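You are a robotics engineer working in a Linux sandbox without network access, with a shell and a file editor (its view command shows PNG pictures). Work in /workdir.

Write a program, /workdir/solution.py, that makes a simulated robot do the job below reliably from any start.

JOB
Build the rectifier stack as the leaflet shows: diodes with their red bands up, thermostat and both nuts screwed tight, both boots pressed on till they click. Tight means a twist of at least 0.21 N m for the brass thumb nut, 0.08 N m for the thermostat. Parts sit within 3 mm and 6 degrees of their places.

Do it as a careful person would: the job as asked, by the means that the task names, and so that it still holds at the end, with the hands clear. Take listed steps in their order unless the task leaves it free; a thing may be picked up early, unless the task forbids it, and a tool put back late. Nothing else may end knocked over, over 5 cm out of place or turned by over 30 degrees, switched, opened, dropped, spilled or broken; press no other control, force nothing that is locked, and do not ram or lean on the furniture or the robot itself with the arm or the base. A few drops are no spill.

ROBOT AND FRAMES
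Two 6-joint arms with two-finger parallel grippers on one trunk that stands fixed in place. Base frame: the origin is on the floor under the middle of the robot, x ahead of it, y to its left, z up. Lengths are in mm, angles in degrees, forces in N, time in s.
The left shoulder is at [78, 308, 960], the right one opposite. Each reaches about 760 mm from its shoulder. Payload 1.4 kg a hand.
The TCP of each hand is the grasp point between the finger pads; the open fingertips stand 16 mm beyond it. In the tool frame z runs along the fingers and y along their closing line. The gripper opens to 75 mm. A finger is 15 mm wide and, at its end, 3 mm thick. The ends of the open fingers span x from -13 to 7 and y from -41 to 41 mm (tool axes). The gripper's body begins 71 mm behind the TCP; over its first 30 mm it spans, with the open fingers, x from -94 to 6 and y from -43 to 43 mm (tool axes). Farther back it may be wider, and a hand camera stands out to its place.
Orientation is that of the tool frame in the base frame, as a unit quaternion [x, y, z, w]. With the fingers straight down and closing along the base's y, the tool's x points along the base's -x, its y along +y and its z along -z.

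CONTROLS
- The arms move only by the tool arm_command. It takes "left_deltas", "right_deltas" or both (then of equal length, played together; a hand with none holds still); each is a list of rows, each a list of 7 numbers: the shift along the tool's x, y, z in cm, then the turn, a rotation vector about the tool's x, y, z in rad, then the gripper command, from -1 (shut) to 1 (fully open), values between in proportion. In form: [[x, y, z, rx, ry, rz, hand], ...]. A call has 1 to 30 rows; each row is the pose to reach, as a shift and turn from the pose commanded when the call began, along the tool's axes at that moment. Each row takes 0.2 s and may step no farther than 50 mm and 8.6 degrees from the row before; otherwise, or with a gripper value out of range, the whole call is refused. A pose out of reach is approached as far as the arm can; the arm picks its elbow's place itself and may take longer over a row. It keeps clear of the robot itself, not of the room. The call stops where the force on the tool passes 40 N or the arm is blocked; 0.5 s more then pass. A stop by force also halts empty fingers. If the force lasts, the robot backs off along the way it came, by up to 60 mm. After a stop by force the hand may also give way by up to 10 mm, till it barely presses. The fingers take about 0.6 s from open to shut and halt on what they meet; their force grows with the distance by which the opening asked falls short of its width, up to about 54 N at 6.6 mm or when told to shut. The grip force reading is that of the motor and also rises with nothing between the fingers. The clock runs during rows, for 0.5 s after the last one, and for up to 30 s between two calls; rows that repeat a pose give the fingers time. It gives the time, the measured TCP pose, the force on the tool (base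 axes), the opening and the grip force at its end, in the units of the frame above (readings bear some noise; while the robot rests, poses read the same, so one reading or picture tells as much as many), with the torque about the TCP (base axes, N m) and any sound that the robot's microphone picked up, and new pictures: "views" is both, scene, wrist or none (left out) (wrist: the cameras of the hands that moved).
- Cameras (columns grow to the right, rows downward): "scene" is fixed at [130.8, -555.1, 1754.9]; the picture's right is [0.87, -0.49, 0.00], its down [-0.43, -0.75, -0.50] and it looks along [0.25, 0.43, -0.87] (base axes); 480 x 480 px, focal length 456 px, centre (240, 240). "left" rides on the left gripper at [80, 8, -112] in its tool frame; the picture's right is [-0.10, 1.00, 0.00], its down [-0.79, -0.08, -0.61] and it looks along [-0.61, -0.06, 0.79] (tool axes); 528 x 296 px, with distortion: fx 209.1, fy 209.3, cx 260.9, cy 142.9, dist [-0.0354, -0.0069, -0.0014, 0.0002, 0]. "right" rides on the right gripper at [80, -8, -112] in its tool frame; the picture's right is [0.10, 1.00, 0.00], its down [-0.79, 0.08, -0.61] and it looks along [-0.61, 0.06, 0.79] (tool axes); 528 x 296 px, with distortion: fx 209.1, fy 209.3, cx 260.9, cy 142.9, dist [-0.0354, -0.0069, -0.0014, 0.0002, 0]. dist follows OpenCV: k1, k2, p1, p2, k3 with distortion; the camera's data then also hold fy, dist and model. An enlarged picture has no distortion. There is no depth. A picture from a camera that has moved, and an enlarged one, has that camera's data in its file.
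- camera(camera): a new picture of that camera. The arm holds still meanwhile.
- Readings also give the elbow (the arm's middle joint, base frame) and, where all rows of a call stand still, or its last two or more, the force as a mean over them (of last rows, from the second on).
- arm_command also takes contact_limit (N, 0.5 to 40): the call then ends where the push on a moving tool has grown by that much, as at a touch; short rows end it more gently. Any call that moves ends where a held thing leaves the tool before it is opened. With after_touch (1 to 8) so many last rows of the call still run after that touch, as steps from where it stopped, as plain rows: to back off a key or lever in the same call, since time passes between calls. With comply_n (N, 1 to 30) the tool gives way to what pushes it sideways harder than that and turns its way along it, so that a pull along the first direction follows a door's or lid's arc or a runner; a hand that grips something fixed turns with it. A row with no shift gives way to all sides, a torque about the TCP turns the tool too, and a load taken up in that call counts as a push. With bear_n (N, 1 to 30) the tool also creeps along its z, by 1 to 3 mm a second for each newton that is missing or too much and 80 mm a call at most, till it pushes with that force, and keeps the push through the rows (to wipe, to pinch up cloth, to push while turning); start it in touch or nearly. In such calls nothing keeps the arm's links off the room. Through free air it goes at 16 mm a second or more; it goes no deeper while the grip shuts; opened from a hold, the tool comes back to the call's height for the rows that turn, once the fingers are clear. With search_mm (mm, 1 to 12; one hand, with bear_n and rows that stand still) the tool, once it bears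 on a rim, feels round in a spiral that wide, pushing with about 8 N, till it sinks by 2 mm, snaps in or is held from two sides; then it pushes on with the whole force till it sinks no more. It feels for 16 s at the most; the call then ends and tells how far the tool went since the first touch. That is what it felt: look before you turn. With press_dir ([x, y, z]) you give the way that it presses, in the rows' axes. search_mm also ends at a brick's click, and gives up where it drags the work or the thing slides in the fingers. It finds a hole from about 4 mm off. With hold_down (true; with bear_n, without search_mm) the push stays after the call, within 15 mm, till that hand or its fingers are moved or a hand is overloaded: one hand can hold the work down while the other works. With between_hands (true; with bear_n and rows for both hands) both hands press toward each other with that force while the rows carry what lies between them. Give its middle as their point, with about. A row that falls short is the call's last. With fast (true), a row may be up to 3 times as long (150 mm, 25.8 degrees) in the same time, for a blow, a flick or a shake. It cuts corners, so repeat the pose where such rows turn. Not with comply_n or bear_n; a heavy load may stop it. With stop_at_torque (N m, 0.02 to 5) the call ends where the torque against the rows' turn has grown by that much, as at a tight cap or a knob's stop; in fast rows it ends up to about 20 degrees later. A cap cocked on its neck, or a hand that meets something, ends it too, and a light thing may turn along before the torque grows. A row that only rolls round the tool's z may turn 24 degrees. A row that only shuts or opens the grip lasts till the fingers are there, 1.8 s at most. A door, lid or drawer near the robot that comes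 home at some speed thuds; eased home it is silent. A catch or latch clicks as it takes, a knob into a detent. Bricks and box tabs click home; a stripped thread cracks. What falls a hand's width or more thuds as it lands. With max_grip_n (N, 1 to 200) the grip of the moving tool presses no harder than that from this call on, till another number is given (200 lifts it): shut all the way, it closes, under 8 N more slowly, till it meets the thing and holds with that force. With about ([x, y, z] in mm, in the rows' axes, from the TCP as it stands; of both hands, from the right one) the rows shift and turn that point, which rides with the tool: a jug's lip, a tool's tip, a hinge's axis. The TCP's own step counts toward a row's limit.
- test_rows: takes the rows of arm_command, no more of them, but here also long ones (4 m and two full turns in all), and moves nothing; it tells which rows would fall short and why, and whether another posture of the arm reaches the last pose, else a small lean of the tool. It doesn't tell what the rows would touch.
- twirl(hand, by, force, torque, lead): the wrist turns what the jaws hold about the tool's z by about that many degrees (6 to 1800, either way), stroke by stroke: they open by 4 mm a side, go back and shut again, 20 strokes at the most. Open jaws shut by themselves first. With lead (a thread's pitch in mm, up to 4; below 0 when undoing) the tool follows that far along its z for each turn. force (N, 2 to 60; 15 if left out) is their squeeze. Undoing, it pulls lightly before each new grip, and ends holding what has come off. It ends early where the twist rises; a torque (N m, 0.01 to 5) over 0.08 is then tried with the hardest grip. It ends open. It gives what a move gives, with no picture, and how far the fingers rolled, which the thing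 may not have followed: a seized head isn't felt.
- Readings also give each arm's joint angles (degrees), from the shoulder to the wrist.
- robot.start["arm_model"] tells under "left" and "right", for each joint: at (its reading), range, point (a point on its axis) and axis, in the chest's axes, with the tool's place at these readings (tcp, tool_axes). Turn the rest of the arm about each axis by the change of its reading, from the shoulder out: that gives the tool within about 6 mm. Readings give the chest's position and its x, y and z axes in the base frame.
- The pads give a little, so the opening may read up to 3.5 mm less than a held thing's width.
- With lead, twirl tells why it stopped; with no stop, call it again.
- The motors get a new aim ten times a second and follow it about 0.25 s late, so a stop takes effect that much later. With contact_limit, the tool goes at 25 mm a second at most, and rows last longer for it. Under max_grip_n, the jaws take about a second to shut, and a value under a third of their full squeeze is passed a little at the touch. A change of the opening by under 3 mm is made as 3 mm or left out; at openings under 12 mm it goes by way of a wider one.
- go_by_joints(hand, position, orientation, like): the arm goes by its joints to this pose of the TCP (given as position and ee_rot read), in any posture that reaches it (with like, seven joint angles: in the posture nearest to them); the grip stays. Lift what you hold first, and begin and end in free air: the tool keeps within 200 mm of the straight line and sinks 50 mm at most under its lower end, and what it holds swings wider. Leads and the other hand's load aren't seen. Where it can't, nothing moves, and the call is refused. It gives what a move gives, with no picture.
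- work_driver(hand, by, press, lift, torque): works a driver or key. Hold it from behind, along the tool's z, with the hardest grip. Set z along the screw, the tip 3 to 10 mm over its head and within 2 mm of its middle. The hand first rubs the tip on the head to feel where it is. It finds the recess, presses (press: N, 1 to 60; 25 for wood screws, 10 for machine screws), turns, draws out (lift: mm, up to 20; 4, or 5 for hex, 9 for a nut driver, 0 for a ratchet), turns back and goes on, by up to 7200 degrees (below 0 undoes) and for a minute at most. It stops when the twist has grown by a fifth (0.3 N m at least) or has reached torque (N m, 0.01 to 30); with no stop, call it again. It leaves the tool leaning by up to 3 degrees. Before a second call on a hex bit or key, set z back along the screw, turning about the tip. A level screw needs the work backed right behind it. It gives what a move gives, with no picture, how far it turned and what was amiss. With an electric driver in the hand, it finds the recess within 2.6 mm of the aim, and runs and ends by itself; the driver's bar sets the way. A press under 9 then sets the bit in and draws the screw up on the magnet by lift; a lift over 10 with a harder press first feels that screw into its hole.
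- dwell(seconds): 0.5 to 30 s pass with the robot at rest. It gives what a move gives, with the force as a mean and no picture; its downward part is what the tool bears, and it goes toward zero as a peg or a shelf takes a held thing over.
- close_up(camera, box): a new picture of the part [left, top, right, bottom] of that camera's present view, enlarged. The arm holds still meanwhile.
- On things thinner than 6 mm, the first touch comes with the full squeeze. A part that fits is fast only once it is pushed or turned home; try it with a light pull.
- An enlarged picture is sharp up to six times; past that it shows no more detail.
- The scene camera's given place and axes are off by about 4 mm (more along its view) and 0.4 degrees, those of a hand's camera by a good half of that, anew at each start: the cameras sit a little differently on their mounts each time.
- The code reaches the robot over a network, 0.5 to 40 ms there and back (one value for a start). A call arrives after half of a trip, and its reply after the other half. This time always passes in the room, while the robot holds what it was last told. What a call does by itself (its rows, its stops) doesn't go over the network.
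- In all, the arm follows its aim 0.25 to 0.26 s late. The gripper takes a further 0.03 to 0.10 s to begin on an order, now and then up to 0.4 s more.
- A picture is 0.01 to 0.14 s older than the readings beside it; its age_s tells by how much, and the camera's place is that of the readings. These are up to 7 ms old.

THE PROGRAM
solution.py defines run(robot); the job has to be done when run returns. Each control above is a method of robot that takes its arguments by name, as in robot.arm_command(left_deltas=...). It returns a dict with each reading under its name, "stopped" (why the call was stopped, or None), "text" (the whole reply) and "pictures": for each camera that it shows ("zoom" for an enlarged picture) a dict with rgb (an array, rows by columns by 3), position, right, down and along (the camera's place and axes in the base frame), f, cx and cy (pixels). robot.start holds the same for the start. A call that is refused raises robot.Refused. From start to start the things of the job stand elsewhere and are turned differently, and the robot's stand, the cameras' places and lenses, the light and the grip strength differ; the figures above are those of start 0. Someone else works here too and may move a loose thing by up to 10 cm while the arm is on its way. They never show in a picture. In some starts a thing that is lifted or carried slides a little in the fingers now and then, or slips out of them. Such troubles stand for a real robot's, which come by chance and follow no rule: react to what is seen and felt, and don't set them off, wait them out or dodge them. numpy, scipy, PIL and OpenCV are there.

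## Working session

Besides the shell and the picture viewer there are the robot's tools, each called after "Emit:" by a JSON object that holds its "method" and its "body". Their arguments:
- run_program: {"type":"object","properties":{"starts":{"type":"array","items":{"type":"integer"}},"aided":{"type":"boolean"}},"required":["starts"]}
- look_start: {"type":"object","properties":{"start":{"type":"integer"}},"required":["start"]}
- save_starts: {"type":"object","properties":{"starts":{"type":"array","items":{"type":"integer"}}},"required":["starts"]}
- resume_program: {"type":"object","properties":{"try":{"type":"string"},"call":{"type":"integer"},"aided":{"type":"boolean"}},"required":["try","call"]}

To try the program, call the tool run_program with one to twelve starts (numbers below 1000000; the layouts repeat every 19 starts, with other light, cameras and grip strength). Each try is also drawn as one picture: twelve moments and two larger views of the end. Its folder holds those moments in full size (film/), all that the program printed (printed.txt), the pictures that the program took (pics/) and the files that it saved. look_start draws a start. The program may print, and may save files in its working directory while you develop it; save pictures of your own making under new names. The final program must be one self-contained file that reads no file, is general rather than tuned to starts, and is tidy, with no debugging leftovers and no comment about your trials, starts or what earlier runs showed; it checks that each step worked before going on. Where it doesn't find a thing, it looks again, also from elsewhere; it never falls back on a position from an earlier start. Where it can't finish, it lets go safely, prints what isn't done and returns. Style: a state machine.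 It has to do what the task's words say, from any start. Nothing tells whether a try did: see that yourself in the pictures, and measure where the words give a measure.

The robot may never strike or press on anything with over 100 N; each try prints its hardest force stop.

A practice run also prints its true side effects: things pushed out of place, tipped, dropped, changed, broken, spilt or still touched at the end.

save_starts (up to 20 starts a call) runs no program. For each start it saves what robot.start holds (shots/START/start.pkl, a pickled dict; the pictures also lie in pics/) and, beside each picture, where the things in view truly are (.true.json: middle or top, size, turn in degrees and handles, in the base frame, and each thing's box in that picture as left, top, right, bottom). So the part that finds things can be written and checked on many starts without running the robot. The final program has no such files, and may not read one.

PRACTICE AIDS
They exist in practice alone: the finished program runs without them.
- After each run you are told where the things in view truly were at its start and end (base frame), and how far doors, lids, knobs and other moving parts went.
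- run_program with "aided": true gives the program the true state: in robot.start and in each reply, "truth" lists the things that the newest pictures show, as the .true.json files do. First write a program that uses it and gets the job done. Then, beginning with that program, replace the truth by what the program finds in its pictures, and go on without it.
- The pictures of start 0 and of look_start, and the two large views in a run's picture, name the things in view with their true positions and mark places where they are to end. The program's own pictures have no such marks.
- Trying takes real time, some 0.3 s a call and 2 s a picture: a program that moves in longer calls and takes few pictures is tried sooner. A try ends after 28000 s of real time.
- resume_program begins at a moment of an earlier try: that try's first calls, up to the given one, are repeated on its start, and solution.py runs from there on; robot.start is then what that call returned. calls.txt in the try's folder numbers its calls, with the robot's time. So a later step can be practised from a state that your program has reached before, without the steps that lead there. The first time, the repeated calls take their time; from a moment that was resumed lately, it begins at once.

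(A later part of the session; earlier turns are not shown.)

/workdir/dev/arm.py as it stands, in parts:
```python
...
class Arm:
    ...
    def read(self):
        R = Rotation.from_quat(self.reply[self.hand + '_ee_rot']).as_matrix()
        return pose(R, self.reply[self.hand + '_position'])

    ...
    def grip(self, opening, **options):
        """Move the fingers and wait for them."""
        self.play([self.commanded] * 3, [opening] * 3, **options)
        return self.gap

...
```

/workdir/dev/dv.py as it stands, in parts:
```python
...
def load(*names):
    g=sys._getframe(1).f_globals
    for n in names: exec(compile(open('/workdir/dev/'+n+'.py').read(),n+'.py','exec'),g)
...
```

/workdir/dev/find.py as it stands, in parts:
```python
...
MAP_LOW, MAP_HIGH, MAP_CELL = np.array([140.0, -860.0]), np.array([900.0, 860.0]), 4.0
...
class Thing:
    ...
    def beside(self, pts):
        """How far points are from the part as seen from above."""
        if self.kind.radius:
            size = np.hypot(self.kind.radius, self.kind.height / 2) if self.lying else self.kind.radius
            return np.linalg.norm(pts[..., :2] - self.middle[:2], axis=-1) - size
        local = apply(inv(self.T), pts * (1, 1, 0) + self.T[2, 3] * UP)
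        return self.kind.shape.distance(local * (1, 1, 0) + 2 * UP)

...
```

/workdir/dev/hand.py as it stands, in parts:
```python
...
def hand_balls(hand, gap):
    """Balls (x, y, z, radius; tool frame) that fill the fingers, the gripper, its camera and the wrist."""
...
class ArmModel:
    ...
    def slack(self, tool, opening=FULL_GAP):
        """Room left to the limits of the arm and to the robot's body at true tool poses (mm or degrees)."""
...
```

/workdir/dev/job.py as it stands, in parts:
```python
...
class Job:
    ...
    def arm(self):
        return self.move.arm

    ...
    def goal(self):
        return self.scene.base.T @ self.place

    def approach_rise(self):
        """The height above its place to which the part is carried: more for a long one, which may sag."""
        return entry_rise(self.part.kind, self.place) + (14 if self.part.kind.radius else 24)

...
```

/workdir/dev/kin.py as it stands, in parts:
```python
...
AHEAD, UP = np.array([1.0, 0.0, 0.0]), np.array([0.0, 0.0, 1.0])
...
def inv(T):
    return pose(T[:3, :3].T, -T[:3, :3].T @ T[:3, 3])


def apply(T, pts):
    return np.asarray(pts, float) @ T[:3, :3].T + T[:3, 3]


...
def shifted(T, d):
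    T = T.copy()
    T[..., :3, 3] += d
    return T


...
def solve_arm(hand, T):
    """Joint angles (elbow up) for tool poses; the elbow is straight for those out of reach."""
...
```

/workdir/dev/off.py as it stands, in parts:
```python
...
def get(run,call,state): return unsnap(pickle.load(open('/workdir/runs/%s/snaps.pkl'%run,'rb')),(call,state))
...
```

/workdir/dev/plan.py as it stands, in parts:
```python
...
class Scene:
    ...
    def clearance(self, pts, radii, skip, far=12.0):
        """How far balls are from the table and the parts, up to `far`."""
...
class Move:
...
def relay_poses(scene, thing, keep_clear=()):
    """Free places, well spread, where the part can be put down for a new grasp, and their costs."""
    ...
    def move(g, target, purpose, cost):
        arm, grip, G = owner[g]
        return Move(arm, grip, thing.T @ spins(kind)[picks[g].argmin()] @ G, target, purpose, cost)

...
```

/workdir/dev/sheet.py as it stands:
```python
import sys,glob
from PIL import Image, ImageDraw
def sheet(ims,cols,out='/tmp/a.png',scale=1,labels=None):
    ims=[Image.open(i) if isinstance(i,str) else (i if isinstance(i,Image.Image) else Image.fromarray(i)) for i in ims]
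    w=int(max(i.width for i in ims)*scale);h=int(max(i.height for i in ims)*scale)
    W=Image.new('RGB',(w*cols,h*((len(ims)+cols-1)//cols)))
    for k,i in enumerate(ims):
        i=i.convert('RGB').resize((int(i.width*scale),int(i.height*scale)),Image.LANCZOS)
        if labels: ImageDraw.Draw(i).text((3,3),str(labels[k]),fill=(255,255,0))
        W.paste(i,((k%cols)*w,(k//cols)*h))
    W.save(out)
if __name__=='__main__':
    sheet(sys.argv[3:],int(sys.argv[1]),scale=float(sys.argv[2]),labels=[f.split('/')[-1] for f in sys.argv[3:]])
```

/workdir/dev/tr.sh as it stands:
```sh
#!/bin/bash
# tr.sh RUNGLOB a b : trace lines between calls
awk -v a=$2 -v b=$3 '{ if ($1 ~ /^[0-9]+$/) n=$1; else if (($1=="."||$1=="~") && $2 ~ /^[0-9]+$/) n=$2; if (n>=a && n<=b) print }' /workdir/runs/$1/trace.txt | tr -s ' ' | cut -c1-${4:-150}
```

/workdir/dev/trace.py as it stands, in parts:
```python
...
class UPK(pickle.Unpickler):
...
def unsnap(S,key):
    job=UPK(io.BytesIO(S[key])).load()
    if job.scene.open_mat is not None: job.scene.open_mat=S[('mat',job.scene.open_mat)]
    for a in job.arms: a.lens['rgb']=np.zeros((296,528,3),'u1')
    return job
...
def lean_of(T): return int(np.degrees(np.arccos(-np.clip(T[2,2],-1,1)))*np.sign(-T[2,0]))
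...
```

Emit:
{"method": "run_program", "body": {"starts": [114,116,119,123]}}

```text
start 114: the program ran to its end; ended at 872 s after 374 calls; force stops 0; side effects: none; picture: runs/039_start114/film.png
truly, at the start (base frame, mm): lower heat sink middle [509.0, 70.0, 785.0], turned -99.0 degrees; lower bus bar middle [552.0, 395.0, 752.0], turned -90.0 degrees; upper bus bar middle [527.0, -205.0, 748.0], turned 154.0 degrees; diode locator middle [681.0, 70.0, 745.0], turned -82.0 degrees; disc diode middle [420.0, 355.0, 740.0], turned -126.0 degrees; disc diode middle [347.0, 439.0, 740.0], turned 25.0 degrees; disc diode middle [352.0, 165.0, 740.0], turned -121.0 degrees; upper heat sink middle [767.0, 454.0, 748.0], turned 18.0 degrees; stud sleeve middle [405.0, -368.0, 748.0], turned 154.0 degrees; insulating collar middle [358.0, 25.0, 734.0], turned -57.0 degrees; thrust washer middle [539.0, -370.0, 743.0], turned -89.0 degrees; stud sleeve middle [257.0, -198.0, 748.0], turned -51.0 degrees; insulating collar middle [473.0, -398.0, 734.0], turned -167.0 degrees; thrust washer middle [591.0, -369.0, 743.0], turned -89.0 degrees; blue terminal boot middle [333.0, 511.0, 739.0], turned -55.0 degrees; red terminal boot middle [341.0, 361.0, 739.0], turned 105.0 degrees
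truly, at the end (base frame, mm): lower heat sink middle [394.0, 51.0, 785.0], turned -54.0 degrees; lower bus bar middle [499.0, 345.0, 752.0], turned -88.0 degrees; upper bus bar middle [527.0, -205.0, 748.0], turned 154.0 degrees; diode locator middle [681.0, 70.0, 745.0], turned -82.0 degrees; disc diode middle [420.0, 355.0, 740.0], turned -126.0 degrees; disc diode middle [347.0, 439.0, 740.0], turned 25.0 degrees; disc diode middle [243.0, 523.0, 740.0], turned 44.0 degrees; upper heat sink middle [767.0, 454.0, 748.0], turned 18.0 degrees; stud sleeve middle [451.0, -27.0, 793.0], turned -140.0 degrees; insulating collar middle [448.0, 270.0, 734.0], turned -11.0 degrees; thrust washer middle [539.0, -370.0, 743.0], turned -89.0 degrees; stud sleeve middle [336.0, 129.0, 793.0], turned -76.0 degrees; insulating collar middle [473.0, -398.0, 734.0], turned -167.0 degrees; thrust washer middle [591.0, -369.0, 743.0], turned -89.0 degrees; blue terminal boot middle [333.0, 511.0, 739.0], turned -55.0 degrees; red terminal boot middle [341.0, 361.0, 739.0], turned 105.0 degrees
Stopped: there is no room to put down the lower bar.
Not done: lower bar, locator, diode, diode, diode, upper bar, upper heat sink, collar, collar, washer, washer, nut, nut, nut, blue boot, red boot

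start 116: the program ran to its end; ended at 1872 s after 945 calls; force stops 0; side effects: none; picture: runs/039_start116/film.png
truly, at the start (base frame, mm): lower heat sink middle [387.0, -81.0, 785.0], turned 3.0 degrees; lower bus bar middle [538.0, 231.0, 752.0], turned -87.0 degrees; upper bus bar middle [374.0, -385.0, 747.0], turned 165.0 degrees; diode locator middle [657.0, -60.0, 745.0], turned -77.0 degrees; disc diode middle [506.0, 402.0, 740.0], turned 152.0 degrees; disc diode middle [311.0, 178.0, 740.0], turned 143.0 degrees; disc diode middle [237.0, 316.0, 740.0], turned 146.0 degrees; upper heat sink middle [757.0, 346.0, 748.0], turned -82.0 degrees; stud sleeve middle [447.0, -249.0, 748.0], turned -160.0 degrees; insulating collar middle [635.0, -599.0, 734.0], turned 177.0 degrees; thrust washer middle [531.0, -564.0, 743.0], turned -70.0 degrees; stud sleeve middle [636.0, -284.0, 748.0], turned -71.0 degrees; insulating collar middle [441.0, -567.0, 734.0], turned 84.0 degrees; thrust washer middle [579.0, -546.0, 743.0], turned -70.0 degrees; blue terminal boot middle [407.0, 268.0, 739.0], turned -32.0 degrees; red terminal boot middle [632.0, 105.0, 739.0], turned 98.0 degrees
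truly, at the end (base frame, mm): lower heat sink middle [351.0, -39.0, 785.0], turned -11.0 degrees; lower bus bar middle [344.0, -71.0, 785.0], turned -11.0 degrees; upper bus bar middle [344.0, -71.0, 809.0], turned -11.0 degrees; diode locator middle [350.0, -38.0, 782.0], turned -11.0 degrees; disc diode middle [402.0, -49.0, 789.0], turned 113.0 degrees; disc diode middle [351.0, -38.0, 789.0], turned 154.0 degrees; disc diode middle [297.0, -27.0, 789.0], turned -180.0 degrees; upper heat sink middle [350.0, -37.0, 821.0], turned -11.0 degrees; stud sleeve middle [255.0, -19.0, 793.0], turned -113.0 degrees; insulating collar middle [446.0, -57.0, 816.0], turned -48.0 degrees; thrust washer middle [255.0, -20.0, 822.0], turned -24.0 degrees; stud sleeve middle [446.0, -57.0, 793.0], turned -45.0 degrees; thrust washer middle [446.0, -57.0, 822.0], turned -39.0 degrees; blue terminal boot middle [281.0, -104.0, 791.0], turned 8.0 degrees; red terminal boot middle [390.0, -125.0, 814.0], turned -97.0 degrees; brass thumb nut middle [446.0, -57.0, 830.0], turned 1.0 degrees
The rectifier stack is built.

start 119: the program ran to its end; ended at 1820 s after 834 calls; force stops 0; side effects: none; picture: runs/039_start119/film.png
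truly, at the start (base frame, mm): lower heat sink middle [343.0, -157.0, 785.0], turned -172.0 degrees; lower bus bar middle [529.0, 224.0, 752.0], turned -91.0 degrees; upper bus bar middle [425.0, -628.0, 740.0], turned -175.0 degrees; diode locator middle [544.0, -132.0, 745.0], turned -76.0 degrees; disc diode middle [509.0, 391.0, 740.0], turned -173.0 degrees; disc diode middle [447.0, -27.0, 740.0], turned -86.0 degrees; disc diode middle [221.0, 363.0, 740.0], turned -142.0 degrees; upper heat sink middle [637.0, 128.0, 748.0], turned 89.0 degrees; stud sleeve middle [594.0, -349.0, 748.0], turned -25.0 degrees; insulating collar middle [612.0, -530.0, 734.0], turned -45.0 degrees; thrust washer middle [476.0, -583.0, 743.0], turned -64.0 degrees; stud sleeve middle [367.0, -381.0, 748.0], turned 18.0 degrees; insulating collar middle [386.0, -334.0, 734.0], turned 111.0 degrees; thrust washer middle [523.0, -561.0, 743.0], turned -64.0 degrees; blue terminal boot middle [180.0, 32.0, 739.0], turned -105.0 degrees; red terminal boot middle [253.0, 148.0, 739.0], turned 44.0 degrees
truly, at the end (base frame, mm): lower heat sink middle [343.0, -157.0, 785.0], turned -173.0 degrees; lower bus bar middle [338.0, -124.0, 785.0], turned -172.0 degrees; upper bus bar middle [340.0, -125.0, 810.0], turned -173.0 degrees; diode locator middle [343.0, -158.0, 782.0], turned -172.0 degrees; disc diode middle [290.0, -165.0, 789.0], turned 105.0 degrees; disc diode middle [343.0, -158.0, 789.0], turned -122.0 degrees; disc diode middle [396.0, -151.0, 789.0], turned 91.0 degrees; upper heat sink middle [344.0, -157.0, 822.0], turned 7.0 degrees; stud sleeve middle [247.0, -170.0, 793.0], turned 64.0 degrees; insulating collar middle [247.0, -170.0, 816.0], turned -10.0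 degrees; thrust washer middle [247.0, -170.0, 822.0], turned -16.0 degrees; stud sleeve middle [440.0, -145.0, 793.0], turned 85.0 degrees; insulating collar middle [440.0, -145.0, 819.0], turned 153.0 degrees; thrust washer middle [439.0, -144.0, 824.0], turned -152.0 degrees; blue terminal boot middle [180.0, 32.0, 739.0], turned -105.0 degrees; red terminal boot middle [253.0, 148.0, 739.0], turned 44.0 degrees
Stopped: the blue boot could not be made out.
Not done: blue boot, red boot

start 123: the program ran to its end; ended at 1471 s after 833 calls; force stops 0; side effects: none; picture: runs/039_start123/film.png
truly, at the start (base frame, mm): lower heat sink middle [524.0, 95.0, 785.0], turned -89.0 degrees; lower bus bar middle [486.0, 396.0, 752.0], turned -89.0 degrees; upper bus bar middle [574.0, -376.0, 749.0], turned -57.0 degrees; diode locator middle [648.0, 24.0, 745.0], turned -94.0 degrees; disc diode middle [660.0, 189.0, 740.0], turned -73.0 degrees; disc diode middle [344.0, 460.0, 740.0], turned -164.0 degrees; disc diode middle [377.0, 38.0, 740.0], turned -130.0 degrees; upper heat sink middle [786.0, 362.0, 748.0], turned -180.0 degrees; stud sleeve middle [452.0, -129.0, 748.0], turned -59.0 degrees; insulating collar middle [709.0, -296.0, 734.0], turned 13.0 degrees; thrust washer middle [475.0, -431.0, 743.0], turned -95.0 degrees; stud sleeve middle [269.0, -241.0, 748.0], turned 114.0 degrees; insulating collar middle [534.0, -174.0, 734.0], turned -102.0 degrees; thrust washer middle [527.0, -436.0, 743.0], turned -95.0 degrees; blue terminal boot middle [612.0, 503.0, 739.0], turned 178.0 degrees; red terminal boot middle [723.0, 424.0, 739.0], turned 10.0 degrees
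truly, at the end (base frame, mm): lower heat sink middle [407.0, 29.0, 785.0], turned -72.0 degrees; lower bus bar middle [376.0, 20.0, 785.0], turned -72.0 degrees; upper bus bar middle [376.0, 20.0, 809.0], turned -72.0 degrees; diode locator middle [407.0, 31.0, 782.0], turned -72.0 degrees; disc diode middle [390.0, 82.0, 789.0], turned 124.0 degrees; disc diode middle [424.0, -19.0, 789.0], turned 173.0 degrees; upper heat sink middle [408.0, 31.0, 821.0], turned 108.0 degrees; stud sleeve middle [377.0, 122.0, 793.0], turned 7.0 degrees; insulating collar middle [458.0, -47.0, 817.0], turned -57.0 degrees; thrust washer middle [474.0, -431.0, 743.0], turned -95.0 degrees; stud sleeve middle [438.0, -62.0, 793.0], turned -128.0 degrees; insulating collar middle [377.0, 122.0, 817.0], turned -23.0 degrees; thrust washer middle [526.0, -436.0, 743.0], turned -95.0 degrees; blue terminal boot middle [612.0, 503.0, 739.0], turned 178.0 degrees; red terminal boot middle [723.0, 424.0, 739.0], turned 10.0 degrees; brass thumb nut middle [429.0, -297.0, 737.0], turned 169.0 degrees
Stopped: no collar was found.
Not done: collar, washer, washer, nut, nut, nut, blue boot, red boot
```

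```bash
cd /workdir/dev; ./sum.sh '039*' | cut -c1-420
```

```text
== 039_start114
  275 thermostat: 97SURVE 97rel 100INSPx 100rel 105INSPx 105rel 123rel 138TOW 152RAKE 165RAKE 178RAKE 189rel 191SEARC 198RAKE 209rel
   lower bar: 321dra 336dra !there is no room to put down the lower bar 357RECOV !there is no room to put down the lower bar 359RECOV !there is no room to put down the lower bar 361RECOV !there is no room to put down the lower bar 362RECOV !there is no room to put down the lower bar 363RECOV !there is no room to put down the lower bar 364RECOV !there is no room to put down the lower bar 365RECOV !there is no room to 
  END 374 cpu 192.3
== 039_start116
  152 thermostat: 94TOW 107INSPx
  271 locator: 227rel
  298 diode: 276SEARC
  380 upper bar: 333rel
  432 upper heat sink: 380dra 393rel
  456 collar: taps2
  632 collar: !the collar does not go on 540RECOV !the collar does not go on 617RECOV taps50
  653 washer: taps2
  679 washer: taps6
  831 nut: CHECK0.15 182 [0.02 -0.09 6.8] 0.09 0.71 taps11
  893 blue boot: 847rel CHECK0.75 193 [0.12 0.43 1.3] -3.1 0.07
  942 red boot: 893rel CHECK0.81 169 [-0.36 0.32 0.16] -3.5 0.50
   red boot: !the collar does not go on
  END 945 cpu 273.2
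== 039_start119
  159 thermostat: 97SURVE 97rel
  253 lower bar: 205rel
  414 upper heat sink: 365rel 370INSPx 370rel
  435 collar: taps2
  461 collar: taps5
  481 washer: taps2
  501 washer: taps2
  540 nut: CHECK0.59 147 [-0.41 0.32 5.7] -3.8 1.3
   blue boot: 633rel 635SEARC 640rel 642SEARC 649SEARC 654rel 656SEARC 663SEARC 670SEARC 675rel 677SEARC 682rel 684SEARC 689SURVE 732rel 735SEARC 740rel 742SEARC 747rel 749SEARC 754SURVE 797rel 800SEARC 805rel 807SEARC 812rel 814INSPx 820SEARC 825rel 830SEARC !the blue boot could not be made out
  END 834 cpu 387.3
== 039_start123
  181 thermostat: 94rel 109TOW 119TOW
  210 sleeve: taps3
  306 locator: 263rel
  403 upper bar: 358rel
  460 upper heat sink: 403dra !a part slipped out of the fingers 424RECOV 427SEARC
  483 collar: taps2
   collar: !the collar does not go on 566RECOV CHECK0.43 79 [1.5 1.7 23.6] 24.6 8.8 NOT CHECK0.12 76 [0.62 -1.1 -1.2] -1.1 0.13 582VERIx 590GRASx 598GRASx 606GRASx 608SEARC 617SEARC 626SEARC 633SEARC 640SEARC 649SEARC 654SURVE MISSING [collar] 697SURVE MISSING [collar] 741SURVE MISSING [collar] 785SURVE MISSING [collar] !no collar was found taps26
  END 833 cpu 223.3
```

```bash
cd /workdir/dev; ./tr.sh '039*116' 456 500 140 | grep -v "hover"
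```

```text
 ~ 456 look_at_base 0.76/0.76 n168 d [0.13 0.50 0.66] r [0.01 -0.04 0.10]
 ~ 456 look_at_seat 0.85/0.85 n104 d [0.56 0.21 -0.18] r [0.14 -0.20 -0.00]
 CHECK 0.85 104 [0.52 0.31 0.49] -0.18 0.28 
456 CHOOSE_PART 
456 PLAN collar
 move build right lean 39 w 28 cost 5.7 from [638 -592 730] r 648 to [446 -53 813]
456 INSPECT collar
 ~ 458 look_at 0.62/0.62 n139 d [0.73 -0.47 -0.93] r [-0.27 -0.24 0.03]
 ~ 458 look_at 0.62/0.62 n139 d [0.74 -0.48 -0.94] r [-0.27 -0.25 0.04]
458 GRASP collar
 . 459 r grasp z 750.0 lag [-0.36 -0.27 0.17] [0.10 0.20 -0.30] F [-10 5 2] tq -0.03 gap 39.6 
 . 460 r grasp z 745.0 lag [0.13 0.02 1.0] [-0.10 -0.00 -0.10] F [4 -2 3] tq -0.06 gap 39.6 
 . 461 r grasp z 743.8 lag [-0.27 0.02 2.3] [-0.10 0.10 -0.10] F [-4 3 6] tq -0.11 gap 39.6 
 . 462 r grip z 744.7 lag [1.8 -0.48 3.2] [-0.20 -0.20 -0.00] F [-3 3 1] tq 0.02 gap 26.7 
 . 463 r rise z 769.5 lag [-0.45 0.45 -2.0] [0.10 0.30 -0.10] F [2 -2 -2] tq 0.02 gap 26.7 
463 CARRY collar
 ~ 464 look_in_hand 0.47/0.52 n102 d [3.7 0.21 -2.1] r [-0.26 1.8 0.23]
 ~ 464 look_in_hand 0.54/0.55 n102 d [4.3 0.11 -3.0] r [-0.29 1.9 0.11]
 ~ 464 look_in_hand 0.55/0.55 n102 d [4.3 0.11 -3.0] r [-0.37 1.9 0.03]
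466 ALIGN collar
 ~ 468 look_at_base 0.82/0.82 n72 d [0.24 -0.73 -0.41] r [-0.06 0.00 -0.16]
 ~ 468 look_in_hand 0.69/0.70 n83 d [-0.09 -0.61 0.29] r [-0.19 0.21 -0.13]
468 INSERT collar
 . 470 r insert z 855.0 lag [3.9 2.2 6.0] [0.50 -1.3 0.10] F [-1 -1 6] tq 0.05 gap 26.7 
 . 472 r insert z 854.9 lag [4.6 1.8 5.4] [0.30 -1.3 0.10] F [-1 -1 7] tq 0.05 gap 26.7 
 . 474 r insert z 855.0 lag [3.3 1.2 5.2] [0.10 -1.2 -0.00] F [-1 -2 6] tq 0.00 gap 26.7 
475 ALIGN collar
 ~ 477 look_at_base 0.67/0.67 n45 d [1.7 -0.19 -0.85] r [-0.01 0.03 0.06]
 ~ 477 look_at_base 0.71/0.71 n42 d [1.8 -0.18 -0.95] r [-0.02 0.04 0.10]
 ~ 477 look_in_hand 0.62/0.63 n87 d [0.38 -0.04 -0.44] r [0.76 2.5 -0.73]
 ~ 477 look_in_hand 0.62/0.62 n86 d [-0.64 0.02 1.1] r [0.55 2.3 -0.23]
477 INSERT collar
 . 479 r insert z 855.2 lag [3.4 1.9 5.3] [0.70 -1.1 -0.30] F [-1 0 6] tq 0.01 gap 26.7 
 . 481 r insert z 855.1 lag [2.6 2.1 4.9] [0.40 -0.70 0.10] F [-2 -2 5] tq -0.02 gap 26.7 
 . 483 r insert z 854.9 lag [3.3 2.1 4.8] [0.60 -1.2 0.00] F [-1 -1 6] tq -0.02 gap 26.7 
484 ALIGN collar
 ~ 486 look_at_base 0.53/0.54 n48 d [-0.75 -2.0 0.11] r [0.11 0.19 -0.13]
 ~ 486 look_at_base 0.66/0.66 n47 d [0.31 -0.91 -0.23] r [0.09 0.21 -0.56]
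 ~ 486 look_in_hand 0.74/0.74 n86 d [0.15 -0.02 0.00] r [-0.44 1.4 0.44]
486 INSERT collar
 . 488 r insert z 855.0 lag [3.1 2.0 4.1] [0.60 -1.1 -0.10] F [0 0 6] tq 0.01 gap 26.7 
 . 490 r insert z 855.4 lag [3.1 1.4 4.6] [0.20 -1.1 -0.20] F [-2 -1 5] tq 0.02 gap 26.7 
 . 492 r insert z 855.0 lag [2.9 1.8 4.2] [0.40 -1.1 -0.20] F [-2 0 5] tq -0.02 gap 26.7 
493 ALIGN collar
 ~ 495 look_at_base 0.71/0.71 n64 d [0.23 0.64 -0.36] r [0.06 0.26 -0.05]
 ~ 495 look_in_hand 0.79/0.79 n84 d [-0.06 0.01 0.13] r [0.02 0.34 -0.01]
495 INSERT collar
 . 497 r insert z 855.3 lag [3.0 1.2 4.8] [0.50 -1.2 -0.10] F [-1 -1 5] tq 0.03 gap 26.7 
 . 499 r insert z 855.1 lag [2.9 1.2 4.6] [0.30 -1.2 -0.20] F [-1 -1 4] tq 0.02 gap 26.7 
```

```bash
cd /workdir/runs/039_start116; python3 /workdir/dev/sheet.py 2 .62 o0468_look_in_hand.jpg o0495_look_in_hand.jpg o0464_look_in_hand.jpg o0458_look_at.jpg; cd /workdir/dev; ./tr.sh '039*116' 538 548 140| grep -v hover;  ./tr.sh '039*116' 612 632 140| grep -v hover
```

```text
538 ALIGN collar
 ~ 540 look_at_base 0.67/0.67 n62 d [0.00 0.05 -0.40] r [0.02 0.22 -0.01]
 ~ 540 look_at_base 0.67/0.67 n62 d [0.14 0.08 -0.44] r [0.02 0.23 -0.11]
 ~ 540 look_in_hand 0.81/0.81 n84 d [-0.01 0.01 0.05] r [0.04 0.22 -0.04]
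540 INSERT collar
 TROUBLE the collar does not go on
540 RECOVER collar
 . 541 r recover z 889.5 lag [-0.30 0.06 -1.7] [-0.10 0.10 -0.00] F [-4 -2 -1] tq 0.02 gap 26.7 
541 CARRY collar
 ~ 542 look_in_hand 0.64/0.65 n100 d [0.43 -0.11 -0.81] r [-0.04 -0.04 0.00]
543 ALIGN collar
 ~ 545 look_at_base 0.62/0.62 n96 d [-2.4 0.43 0.52] r [-0.11 -0.10 0.16]
 ~ 545 look_at_base 0.63/0.63 n96 d [-2.4 0.52 0.51] r [-0.13 -0.09 0.18]
 ~ 545 look_in_hand 0.64/0.64 n80 d [-0.39 0.38 0.93] r [-0.05 -0.07 0.27]
 ~ 545 look_in_hand 0.68/0.69 n83 d [-2.1 0.64 3.7] r [-0.15 -0.78 0.24]
545 INSERT collar
 . 547 r insert z 855.0 lag [-0.02 2.4 5.4] [0.70 0.20 0.20] F [0 -1 5] tq -0.04 gap 26.7 
 . 612 r insert z 854.9 lag [-0.04 1.5 4.6] [1.0 -0.20 -0.10] F [1 -1 6] tq -0.01 gap 26.7 
 . 614 r insert z 854.9 lag [-1.4 2.4 4.6] [0.90 0.30 0.00] F [-1 -2 6] tq -0.02 gap 26.7 
615 ALIGN collar
 ~ 617 look_at_base 0.61/0.61 n102 d [-0.42 0.29 -0.18] r [-0.16 0.11 0.10]
 ~ 617 look_at_base 0.61/0.61 n102 d [-0.42 0.32 -0.19] r [-0.15 0.12 0.08]
 ~ 617 look_in_hand 0.63/0.63 n86 d [0.05 -0.08 -0.08] r [0.03 0.27 -0.06]
617 INSERT collar
 TROUBLE the collar does not go on
617 RECOVER collar
 . 618 r recover z 890.3 lag [-0.85 0.05 -1.6] [-0.10 0.10 0.00] F [0 0 -1] tq -0.01 gap 26.7 
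618 CARRY collar
 ~ 619 look_in_hand 0.51/0.51 n101 d [0.16 -0.05 -0.30] r [0.01 -0.11 -0.03]
 ~ 619 look_in_hand 0.51/0.51 n101 d [0.19 -0.07 -0.35] r [0.02 -0.11 -0.02]
 ~ 619 look_in_hand 0.51/0.51 n101 d [0.20 -0.07 -0.36] r [0.03 -0.11 -0.01]
620 ALIGN collar
 ~ 622 look_at_base 0.58/0.58 n102 d [0.68 -2.2 -0.35] r [-0.14 -0.07 -0.50]
 ~ 622 look_at_base 0.65/0.65 n99 d [1.8 -4.9 0.69] r [-0.05 -0.15 0.50]
 ~ 622 look_in_hand 0.73/0.73 n80 d [0.32 0.09 -0.46] r [0.01 0.37 0.02]
 ~ 622 look_in_hand 0.73/0.73 n80 d [0.96 0.13 -1.5] r [-0.18 0.62 0.11]
622 INSERT collar
 . 624 r insert z 850.9 lag [0.15 -0.49 0.52] [-0.10 0.00 0.10] F [1 1 0] tq -0.04 gap 26.7 
 . 625 r insert z 847.9 lag [-0.25 -0.80 1.5] [-0.20 0.10 0.10] F [-1 0 1] tq -0.04 gap 26.7 
625 LOWER collar
 . 626 r lower z 842.3 lag [0.14 -0.30 1.3] [-0.10 0.00 0.10] F [1 0 0] tq 0.02 gap 26.7 
 . 627 r lower z 836.1 lag [0.43 -0.71 1.4] [-0.10 0.00 0.10] F [2 1 2] tq -0.02 gap 26.7 
 . 628 r lower z 829.1 lag [-0.17 -0.01 0.76] [0.20 0.50 0.10] F [-4 0 1] tq -0.01 gap 26.7 
 . 629 r grip z 828.9 lag [-0.37 0.49 0.56] [0.20 0.20 0.00] F [4 0 0] tq 0.02 gap 36.7 
 . 630 r rise z 857.9 lag [-0.61 0.94 -0.50] [0.20 0.20 0.00] F [-2 -1 1] tq 0.05 gap 36.7 
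630 VERIFY collar
 ~ 632 look_at_base 0.55/0.56 n106 d [-0.27 0.71 1.1] r [0.07 -0.12 0.05]
 ~ 632 look_at_base 0.56/0.56 n106 d [-0.30 0.77 1.1] r [0.06 -0.12 0.07]
 ~ 632 look_at_seat 0.66/0.77 n107 d [-0.91 2.3 -0.45] r [0.06 0.18 0.00]
 CHECK 0.66 107 [-1.3 2.1 0.66] -0.45 0.14 
632 CHOOSE_PART 
632 PLAN washer
 move build right lean 18 w 24 cost 0.57 from [534 -559 742] r 540 to [256 -16 821]
632 INSPECT washer
```

View /tmp/a.png

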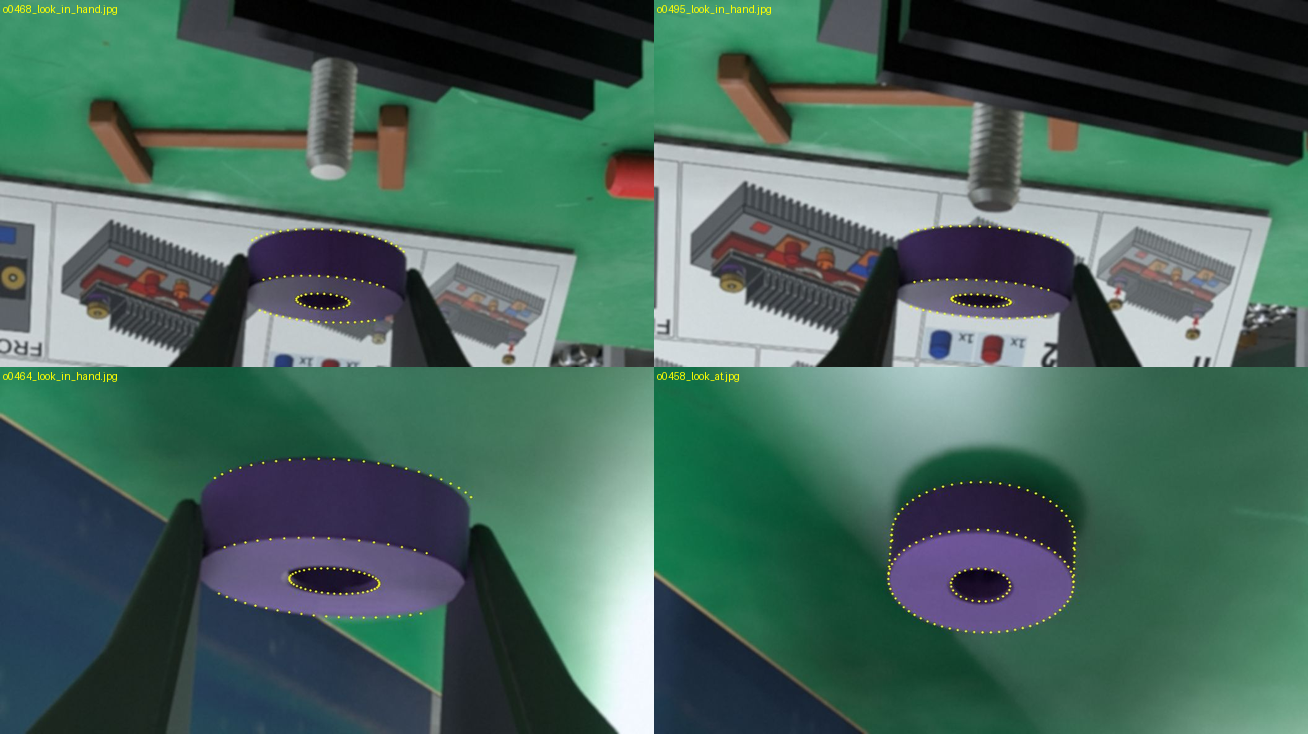

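```bash
cd /workdir/dev; cat > leans.py <<'E'
exec(open('/workdir/dev/off.py').read())
import collections
UPK.persistent_load=lambda s,n: eval(n,G) if not n.startswith('GRIPS') else None
R=collections.defaultdict(list)
for d in sorted(sum((glob.glob('/workdir/runs/'+a) for a in sys.argv[1:]),[])):
    S=pickle.load(open(d+'/snaps.pkl','rb')); ks=[k for k in S if k[0]!='mat']
    T=[l.split() for l in open(d+'/trace.txt')]
    for i,k in enumerate(ks):
        if k[1]=='ALIGN' and ks[i-1][1]=='CARRY':
            j=unsnap(S,k)
            if j.part.kind.radius:
                e=next((x for x in ks[i:] if x[1] not in('ALIGN','INSERT')),ks[-1])
                n=sum(1 for w in T if w[:1]==['.'] and len(w)>3 and w[3]=='hover' and k[0]<=int(w[1])<=e[0])
                R[j.part.kind.name].append((lean_of(j.arm.tool),int(np.ceil(n*.75))))
for k,v in R.items(): print(k,' '.join('%d:%d'%x for x in sorted(v)))
E
python3 leans.py '03[3679]_*'
```

```text
thermostat -44:1 -44:1 -39:1 -38:1 -37:1 -37:1 -37:1 -37:1 15:1 58:3 58:7 60:1 60:4 61:21 61:24 62:18 62:25 66:1
sleeve 8:1 8:1 8:1 8:1 8:1 8:1 8:1 9:1 9:1 9:1 9:1 9:1 9:1 9:1 9:1 10:1 10:1 13:1 14:1 14:1 18:1 19:1 19:3 20:1 23:1 26:1 28:1 29:6 51:2 53:1
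diode -16:1 -1:1 7:1 8:1 8:1 8:1 8:1 8:1 8:1 8:1 8:1 8:1 8:1 8:2 9:1 9:1 9:1 9:1 9:1 9:1 9:1 9:1 9:1 10:1 10:1 10:1 10:1 10:1 10:1 10:1 10:4 13:1 15:1 17:1 18:1 30:1
collar 9:1 9:1 9:1 14:1 14:1 14:1 14:1 14:1 14:1 19:1 19:1 22:1 24:1 24:1 24:3 28:2 29:3 40:24 41:24 47:1 47:24 62:1
washer 9:1 14:1 15:1 15:1 18:1 18:1 19:1 20:1 22:1 24:2 25:2 28:3 35:1 45:1
nut -12:1 8:1 9:1 9:1 18:1 25:1 30:1 45:11
blue boot 10:1 57:1 64:1
red boot -46:1 -39:1 64:1
```

```bash
cd /workdir/dev; ./tr.sh '039*123' 556 626 150| grep -v hover | awk '!/~/ || !s[$2 $3]++'
```

```text
 ~ 557 look_at_base 0.74/0.74 n195 d [0.12 0.13 -0.69] r [-0.05 0.12 -0.01]
 ~ 557 look_in_hand 0.66/0.66 n83 d [-0.36 0.14 0.42] r [-0.52 -0.32 0.56]
557 INSERT collar
 . 559 r insert z 853.6 lag [-1.9 2.1 5.3] [1.0 0.20 0.00] F [2 -1 7] tq 0.00 gap 26.4 
 . 561 r insert z 853.4 lag [-0.50 0.82 4.8] [0.50 -0.00 0.20] F [-1 -1 7] tq 0.03 gap 26.4 
 . 563 r insert z 853.3 lag [-1.9 2.4 4.4] [1.0 0.50 0.10] F [1 -2 6] tq 0.01 gap 26.4 
564 ALIGN collar
 ~ 566 look_at_base 0.74/0.75 n190 d [-0.30 0.17 -0.52] r [-0.19 0.17 0.00]
 ~ 566 look_in_hand 0.68/0.68 n84 d [-0.20 -0.02 0.38] r [0.23 0.08 -0.23]
566 INSERT collar
 TROUBLE the collar does not go on
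566 RECOVER collar
 . 567 r recover z 889.6 lag [-0.99 0.62 -0.94] [-0.10 0.00 0.20] F [1 -1 -1] tq 0.04 gap 26.4 
567 CARRY collar
 ~ 568 look_in_hand 0.44/0.46 n98 d [1.1 -0.13 -1.9] r [0.49 0.80 -0.55]
569 ALIGN collar
 ~ 571 look_at_base 0.58/0.60 n98 d [1.8 0.03 -0.74] r [-0.17 0.48 0.48]
 ~ 571 look_in_hand 0.25/0.26 n133 d [-1.6 -0.77 -0.75] r [-0.75 -0.58 0.66]
571 INSERT collar
 . 573 r insert z 861.5 lag [-0.22 -0.65 1.6] [-0.20 0.30 -0.30] F [0 0 1] tq -0.02 gap 26.4 
 . 574 r insert z 856.6 lag [-0.74 -0.53 0.62] [-0.30 0.30 -0.10] F [0 0 1] tq -0.02 gap 26.4 
574 LOWER collar
 . 575 r lower z 852.9 lag [-0.86 2.0 6.0] [1.0 0.10 0.70] F [-3 -3 6] tq -0.02 gap 26.4 
 . 576 r grip z 853.4 lag [-0.96 2.3 6.5] [1.2 0.10 0.80] F [0 0 1] tq -0.01 gap 36.5 
 . 577 r rise z 875.8 lag [-0.39 -0.73 -1.2] [0.20 0.00 0.20] F [1 0 -1] tq 0.02 gap 36.5 
577 VERIFY collar
 ~ 579 look_at_base 0.65/0.66 n78 d [-0.89 1.3 -0.92] r [0.21 0.21 -0.05]
 ~ 579 look_at_seat 0.13/0.14 n66 d [0.24 -0.10 -2.0] r [-0.87 0.03 0.00]
 CHECK 0.43 79 [1.5 1.7 23.6] 24.6 8.8 NOT
 ~ 582 look_at_base 0.84/0.84 n134 d [-0.09 -1.0 -0.15] r [-0.09 0.03 -0.50]
 ~ 582 look_at_seat 0.12/0.15 n76 d [-0.82 -0.92 -1.1] r [0.18 0.05 -0.00]
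 CHECK 0.12 76 [0.62 -1.1 -1.2] -1.1 0.13 
582 PLAN collar
 move build right lean 6 w 28 cost 0.53 from [438 -57 837] r 449 to [436 -57 813]
582 INSPECT collar
 ~ 584 look_at 0.16/0.24 n127 d [10.4 0.82 0.68] r [-0.01 0.15 -2.4]
584 GRASP collar
 . 585 r grasp z 859.2 lag [-0.44 -0.77 0.49] [0.10 0.20 -0.20] F [4 3 0] tq -0.03 gap 40.3 
 . 586 r grasp z 853.3 lag [-0.37 -0.12 1.2] [0.10 0.10 -0.30] F [3 2 0] tq 0.01 gap 40.3 
 . 587 r grasp z 850.3 lag [-0.36 -0.14 0.68] [-0.10 0.30 -0.20] F [5 4 1] tq 0.00 gap 40.3 
 . 588 r grip z 849.1 lag [-0.96 0.06 -0.52] [0.10 0.30 -0.10] F [2 1 1] tq -0.07 gap 0.00 
 . 589 r grip z 850.7 lag [2.4 0.66 0.98] [-0.10 -0.60 0.00] F [-1 -1 -1] tq -0.03 gap 40.0 
 . 590 r rise z 886.6 lag [0.49 0.05 -1.1] [-0.50 -0.10 0.00] F [-1 -1 -1] tq 0.03 gap 40.0 
590 PLAN collar
 move build right lean 9 w 28 cost 0.57 from [449 -56 836] r 459 to [436 -57 813]
590 INSPECT collar
 ~ 592 look_at 0.25/0.25 n127 d [1.7 -0.03 0.51] r [0.62 0.31 -5.0]
592 GRASP collar
 . 593 r grasp z 860.6 lag [-0.87 0.10 1.6] [-0.00 0.10 0.10] F [0 0 2] tq 0.00 gap 40.0 
 . 594 r grasp z 852.7 lag [-0.56 0.50 0.76] [-0.00 0.20 0.10] F [-2 -2 0] tq -0.02 gap 40.0 
 . 595 r grasp z 851.4 lag [-0.54 0.89 2.0] [-0.00 0.20 0.10] F [0 0 1] tq -0.02 gap 40.0 
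 . 596 r grip z 850.3 lag [-0.34 0.59 0.86] [0.10 0.20 0.10] F [1 0 -1] tq -0.04 gap 0.00 
 . 597 r grip z 850.3 lag [-0.44 0.69 0.86] [0.10 0.20 0.10] F [-1 0 0] tq 0.01 gap 40.0 
 . 598 r rise z 887.5 lag [0.20 0.27 0.01] [-0.00 0.20 0.10] F [4 2 0] tq 0.02 gap 40.0 
598 PLAN collar
 move build right lean 10 w 28 cost 0.58 from [450 -56 837] r 460 to [436 -57 813]
598 INSPECT collar
 ~ 600 look_at 0.22/0.23 n130 d [-1.6 0.66 -0.91] r [-0.04 0.46 -6.5]
600 GRASP collar
 . 601 r grasp z 859.1 lag [-1.1 -0.52 1.2] [0.10 0.10 0.40] F [0 0 0] tq 0.02 gap 40.0 
 . 602 r grasp z 852.1 lag [-0.53 -0.71 0.93] [0.10 0.10 0.40] F [-3 -3 0] tq 0.04 gap 40.0 
 . 603 r grasp z 849.5 lag [-0.42 -0.33 0.83] [0.00 0.30 0.40] F [-3 -2 -1] tq -0.03 gap 40.0 
 . 604 r grip z 848.0 lag [-0.32 -0.63 -0.77] [0.00 0.00 0.00] F [0 -2 -2] tq -0.01 gap 0.00 
 . 605 r grip z 848.3 lag [-0.22 -0.63 -0.47] [0.00 0.00 0.00] F [-1 0 0] tq -0.02 gap 40.0 
 . 606 r rise z 886.0 lag [0.22 0.46 -0.71] [-0.10 0.10 0.10] F [-6 -4 -1] tq 0.01 gap 40.0 
606 PLAN collar
 move build right lean 11 w 28 cost 0.62 from [448 -55 836] r 459 to [436 -57 813]
606 INSPECT collar
 ~ 608 look_at 0.19/0.20 n131 d [-2.6 2.8 -0.57] r [0.03 0.18 -2.8]
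608 SEARCH collar
 at [521 30 730] 0.57
613 PLAN collar
 move build left lean 19 w 28 cost 2.1 from [521 30 730] r 534 to [436 -57 813]
613 INSPECT collar
 . anchor 615 was [-0.08 0.58 -0.28] now [0.10 -0.10 -0.30] 
 ~ 617 look_at 0.02/0.03 n136 d [-1.2 -2.6 0.61] r [0.06 0.02 -0.01]
617 SEARCH collar
 at [486 -130 730] 0.50
622 PLAN collar
 move build right lean 14 w 28 cost 0.31 from [486 -130 730] r 458 to [436 -57 813]
622 INSPECT collar
 . anchor 624 was [-0.02 0.52 0.23] now [0.10 -0.20 -0.10] 
 ~ 626 look_at 0.01/0.01 n137 d [-0.24 -0.95 -0.17] r [0.03 -0.01 -0.00]
626 SEARCH collar
 at [482 -2 775] 0.71
```

```bash
cd /workdir/runs/039_start123; grep -E "~ (584|592|600|608) " trace.txt | cut -c1-100; python3 /workdir/dev/sheet.py 3 .42 o0566_look_in_hand.jpg o0568_look_in_hand.jpg o0571_look_in_hand.jpg o0579_look_at_seat.jpg o0582_look_at_seat.jpg o0584_look_at.jpg
```

```text
   ~ 584 look_at 0.16/0.24 n127 d [10.4 0.82 0.68] r [-0.01 0.15 -2.4]
   ~ 584 look_at 0.23/0.24 n125 d [10.8 1.3 -0.41] r [-0.11 -0.18 2.6]
   ~ 592 look_at 0.25/0.25 n127 d [1.7 -0.03 0.51] r [0.62 0.31 -5.0]
   ~ 600 look_at 0.22/0.23 n130 d [-1.6 0.66 -0.91] r [-0.04 0.46 -6.5]
   ~ 608 look_at 0.19/0.20 n131 d [-2.6 2.8 -0.57] r [0.03 0.18 -2.8]
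   ~ 608 look_at 0.20/0.21 n131 d [-2.5 2.9 -0.85] r [0.10 0.21 -3.4]
```

View /tmp/a.png

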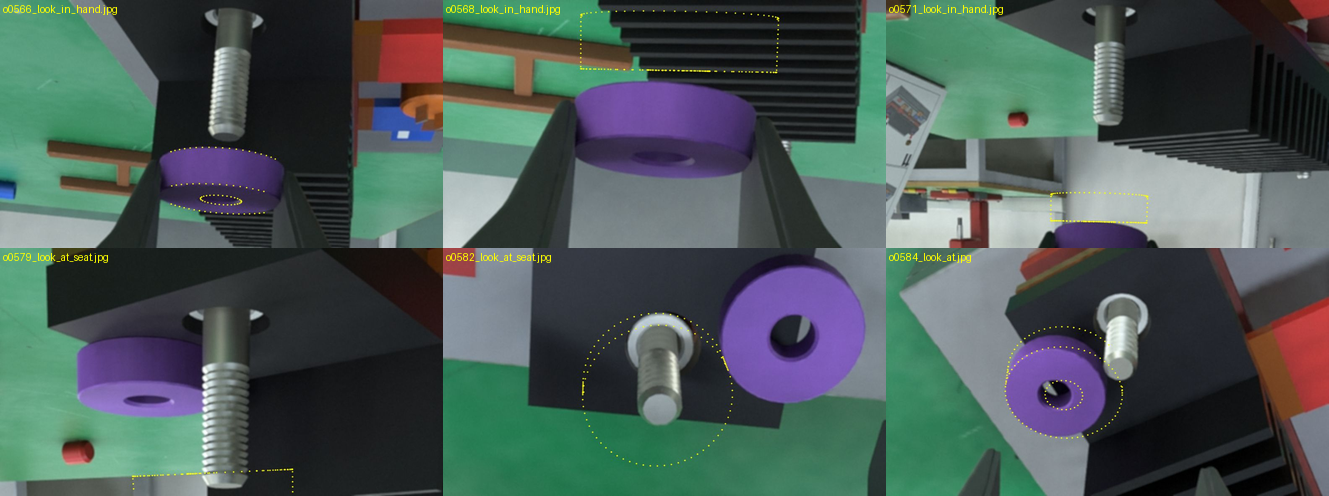

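```bash
cd /workdir/dev; ./tr.sh '039*114' 321 359 150| tac | awk '!/~/ || !s[$2 $3]++' | tac; ./tr.sh '039*119' 633 657 150 | tac | awk '!/~/ || !s[$2 $3]++' | tac
```

```text
 ~ 321 look_at_base 0.83/0.83 n162 d [0.00 -0.07 -0.97] r [0.10 0.04 -0.06]
 ~ 321 look_at_seat 0.87/0.87 n95 d [-0.31 -0.28 0.09] r [-0.10 0.15 0.00]
 CHECK 0.87 95 [0.01 -0.41 -0.88] 0.09 0.18 
321 CHOOSE_PART 
321 PLAN lower bar
 move drag left lean 15 w 30 cost 16.5 from [590 383 743] r 536 to [576 369 743]
 cpu 13.4
321 INSPECT lower bar
 . anchor 323 was [0.12 1.0 -0.64] now [-0.20 0.40 0.40] 
 ~ 325 look_at 0.86/0.86 n278 d [0.16 -0.02 -0.31] r [-0.03 0.28 -0.04]
325 GRASP lower bar
 . 326 l grasp z 761.2 lag [-0.02 0.50 1.7] [0.10 -0.10 0.10] F [-1 0 1] tq 0.01 gap 41.4 
 . 327 l grasp z 754.7 lag [-0.23 0.22 0.52] [0.00 0.10 0.00] F [-7 -1 2] tq -0.04 gap 41.4 
 . 328 l grip z 754.8 lag [-0.03 -0.38 0.62] [0.10 0.00 -0.10] F [0 0 2] tq 0.00 gap 29.5 
328 DRAG lower bar
 . 329 l drag z 755.1 lag [4.4 2.1 -0.35] [0.30 -1.1 0.70] F [3 2 0] tq 0.08 gap 29.5 
 . 330 l grip z 754.9 lag [0.86 0.48 -0.45] [0.10 -0.20 0.60] F [0 0 0] tq 0.08 gap 41.4 
 . 331 l rise z 793.0 lag [-0.24 0.08 -0.30] [0.00 0.00 0.30] F [4 1 -1] tq 0.03 gap 41.4 
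331 SEARCH lower bar
 at [581 373 744] 0.51
336 PLAN lower bar
 move drag left lean 45 w 50 cost 16.1 from [581 373 744] r 525 to [570 334 744]
 cpu 11.8
336 INSPECT lower bar
 ~ 338 look_at 0.84/0.85 n136 d [2.0 -0.16 -1.6] r [-0.48 -0.44 -0.23]
338 GRASP lower bar
 . 339 l grasp z 761.7 lag [0.20 -0.22 0.47] [-0.10 0.30 -0.10] F [-4 0 2] tq 0.00 gap 64.1 
 . 340 l grasp z 754.9 lag [0.08 -0.20 -0.50] [-0.30 0.20 -0.10] F [4 0 -1] tq 0.05 gap 64.1 
 . 341 l grasp z 753.3 lag [-0.01 0.21 0.40] [-0.20 0.10 -0.10] F [2 0 0] tq -0.02 gap 64.1 
 . 342 l grip z 752.9 lag [0.09 -0.69 0.00] [-0.10 0.20 -0.10] F [-4 1 1] tq -0.09 gap 49.6 
342 DRAG lower bar
 . 343 l drag z 753.4 lag [0.85 2.5 -0.04] [0.30 0.10 0.00] F [3 2 0] tq 0.02 gap 49.6 
 . 344 l grip z 754.8 lag [0.75 1.6 1.4] [0.60 -0.00 0.10] F [4 0 1] tq 0.02 gap 63.6 
 . 345 l rise z 790.0 lag [-0.43 1.8 -1.4] [0.20 0.30 0.10] F [1 0 -2] tq 0.02 gap 63.6 
345 SEARCH lower bar
 at [571 339 743] 0.66
350 PLAN lower bar
 move build left lean 9 w 50 cost 5.0 from [571 339 743] r 512 to [392 44 775]
350 INSPECT lower bar
 ~ 352 look_at 0.81/0.81 n227 d [-1.1 -0.79 -0.50] r [0.05 0.06 0.20]
352 GRASP lower bar
 . 353 l grasp z 756.8 lag [0.41 0.09 1.5] [0.00 0.10 0.10] F [-4 0 1] tq -0.03 gap 64.3 
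 . 354 l grasp z 750.2 lag [-0.80 0.01 -0.71] [0.00 -0.00 0.10] F [4 0 -1] tq 0.00 gap 64.3 
 . 355 l grip z 750.5 lag [-0.50 0.11 -0.41] [0.00 0.10 0.00] F [-1 0 0] tq 0.01 gap 49.7 
 . 356 l rise z 776.3 lag [-0.86 -0.19 -4.6] [-0.00 0.50 0.00] F [5 1 -6] tq -0.03 gap 49.7 
356 CARRY lower bar
 ~ 357 look_in_hand 0.81/0.81 n170 d [0.01 0.04 -0.24] r [0.07 -0.11 -0.15]
357 SET_DOWN lower bar
 TROUBLE there is no room to put down the lower bar
357 RECOVER lower bar
 . 358 l recover z 802.0 lag [-0.57 0.09 -4.2] [-0.10 0.20 -0.00] F [-2 0 -6] tq 0.01 gap 49.7 
358 CARRY lower bar
 ~ 359 look_in_hand 0.80/0.80 n170 d [0.05 -0.02 0.08] r [-0.01 0.09 0.03]
359 SET_DOWN lower bar
 TROUBLE there is no room to put down the lower bar
359 RECOVER lower bar
 ~ 633 look_at_base 0.79/0.79 n62 d [0.07 0.24 -0.14] r [0.14 -0.09 0.13]
 ~ 633 look_at_seat 0.62/0.64 n146 d [-0.08 -0.63 2.5] r [0.22 -0.07 0.00]
 CHECK 0.62 146 [0.15 0.58 2.3] 2.5 0.40 
633 CHOOSE_PART 
633 PLAN blue boot
 move relay right lean -14 w 23 cost 19.2 from [174 19 739] r 350 lying to [390 -512 740]
 cpu 13.1
633 INSPECT blue boot
 ~ 635 look_at 0.08/0.09 n196 d [-0.65 -0.55 0.15] r [-1.5 -0.39 -3.5]
635 SEARCH blue boot
 at [385 -98 784] lying 0.64
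640 PLAN blue boot
 move relay right lean 0 w 19.0 cost 16.1 from [385 -98 784] r 377 lying to [478 -272 740]
 cpu 9.6
640 INSPECT blue boot
 ~ 642 look_at 0.00/0.00 n0 d [-0.00 0.00 0.00] r [0.00 0.00 0.00]
642 SEARCH blue boot
 at [404 -96 775] 0.52
647 PLAN blue boot
 move build right lean 14 w 19.0 cost 0.30 from [404 -96 775] r 399 to [387 -72 779]
647 INSPECT blue boot
 ~ 649 look_at 0.28/0.31 n20 d [-12.3 14.0 0.42] r [0.13 0.07 0.01]
649 SEARCH blue boot
 at [383 -96 784] lying 0.50
654 PLAN blue boot
 move relay right lean 0 w 19.0 cost 15.1 from [383 -96 784] r 377 lying to [478 -272 740]
 cpu 14.1
654 INSPECT blue boot
 ~ 656 look_at 0.00/0.00 n0 d [0.00 0.00 0.00] r [0.00 0.00 0.00]
656 SEARCH blue boot
 at [403 -96 775] 0.51
```

```bash
cd /workdir/dev; cat > /tmp/t3.py <<'E'
exec(open('/workdir/dev/off.py').read())
j=get('039_start114',357,'SET_DOWN'); arm=j.arm; sc=j.scene; part=j.part
tool=j.goal@inv(arm.hold); T=shifted(tool,(j.move.grip.sink+1.5)*UP)
print('slack',arm.model.slack(T,64),arm.model.slack(shifted(T,j.approach_rise()*UP),64),np.degrees(solve_arm('left',T)).round(),np.degrees(solve_arm('left',shifted(T,j.approach_rise()*UP))).round(),j.move.grip.sink)
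b=hand_balls('left',64); r=sc.clearance(apply(T,b[:,:3]),b[:,3],[part]); print(r[b[:,2]>0].min(),r[b[:,2]<=0].min(),b[r.argmin()])
print(len(relay_poses(sc,part)[0]))
im=np.clip(sc.open_mat*4,0,255).astype('u1'); cells=np.stack(np.meshgrid(*(MAP_LOW[k]+4*np.arange(sc.open_mat.shape[::-1][k]) for k in(0,1)),0),-1)[:,:,0]
im=cv2.cvtColor(im,cv2.COLOR_GRAY2BGR)
for t in sc.things: im[t.beside(cells)<0]=(0,0,255) if t is not part else (0,255,0)
cv2.imwrite('/tmp/s0.jpg',cv2.resize(im.transpose(1,0,2)[::-1,::-1],(1056,466)))
os.system('python3 /workdir/dev/sheet.py 2 .62 /tmp/s0.jpg /workdir/runs/039_start119/o0635_look_at.jpg /workdir/runs/039_start114/film/08*.png /workdir/runs/039_start119/film/11*.png')
E
python3 /tmp/t3.py
```

```text
slack 48.69088681516701 31.89931992311711 [ 38.  41.  92.  37.  87. -17.] [ 38.  34.  83.  54.  87. -17.] 6
-1.2388735443754513 4.1658261352030355 [  5.  -33.5  14.5   1.5]
227
```

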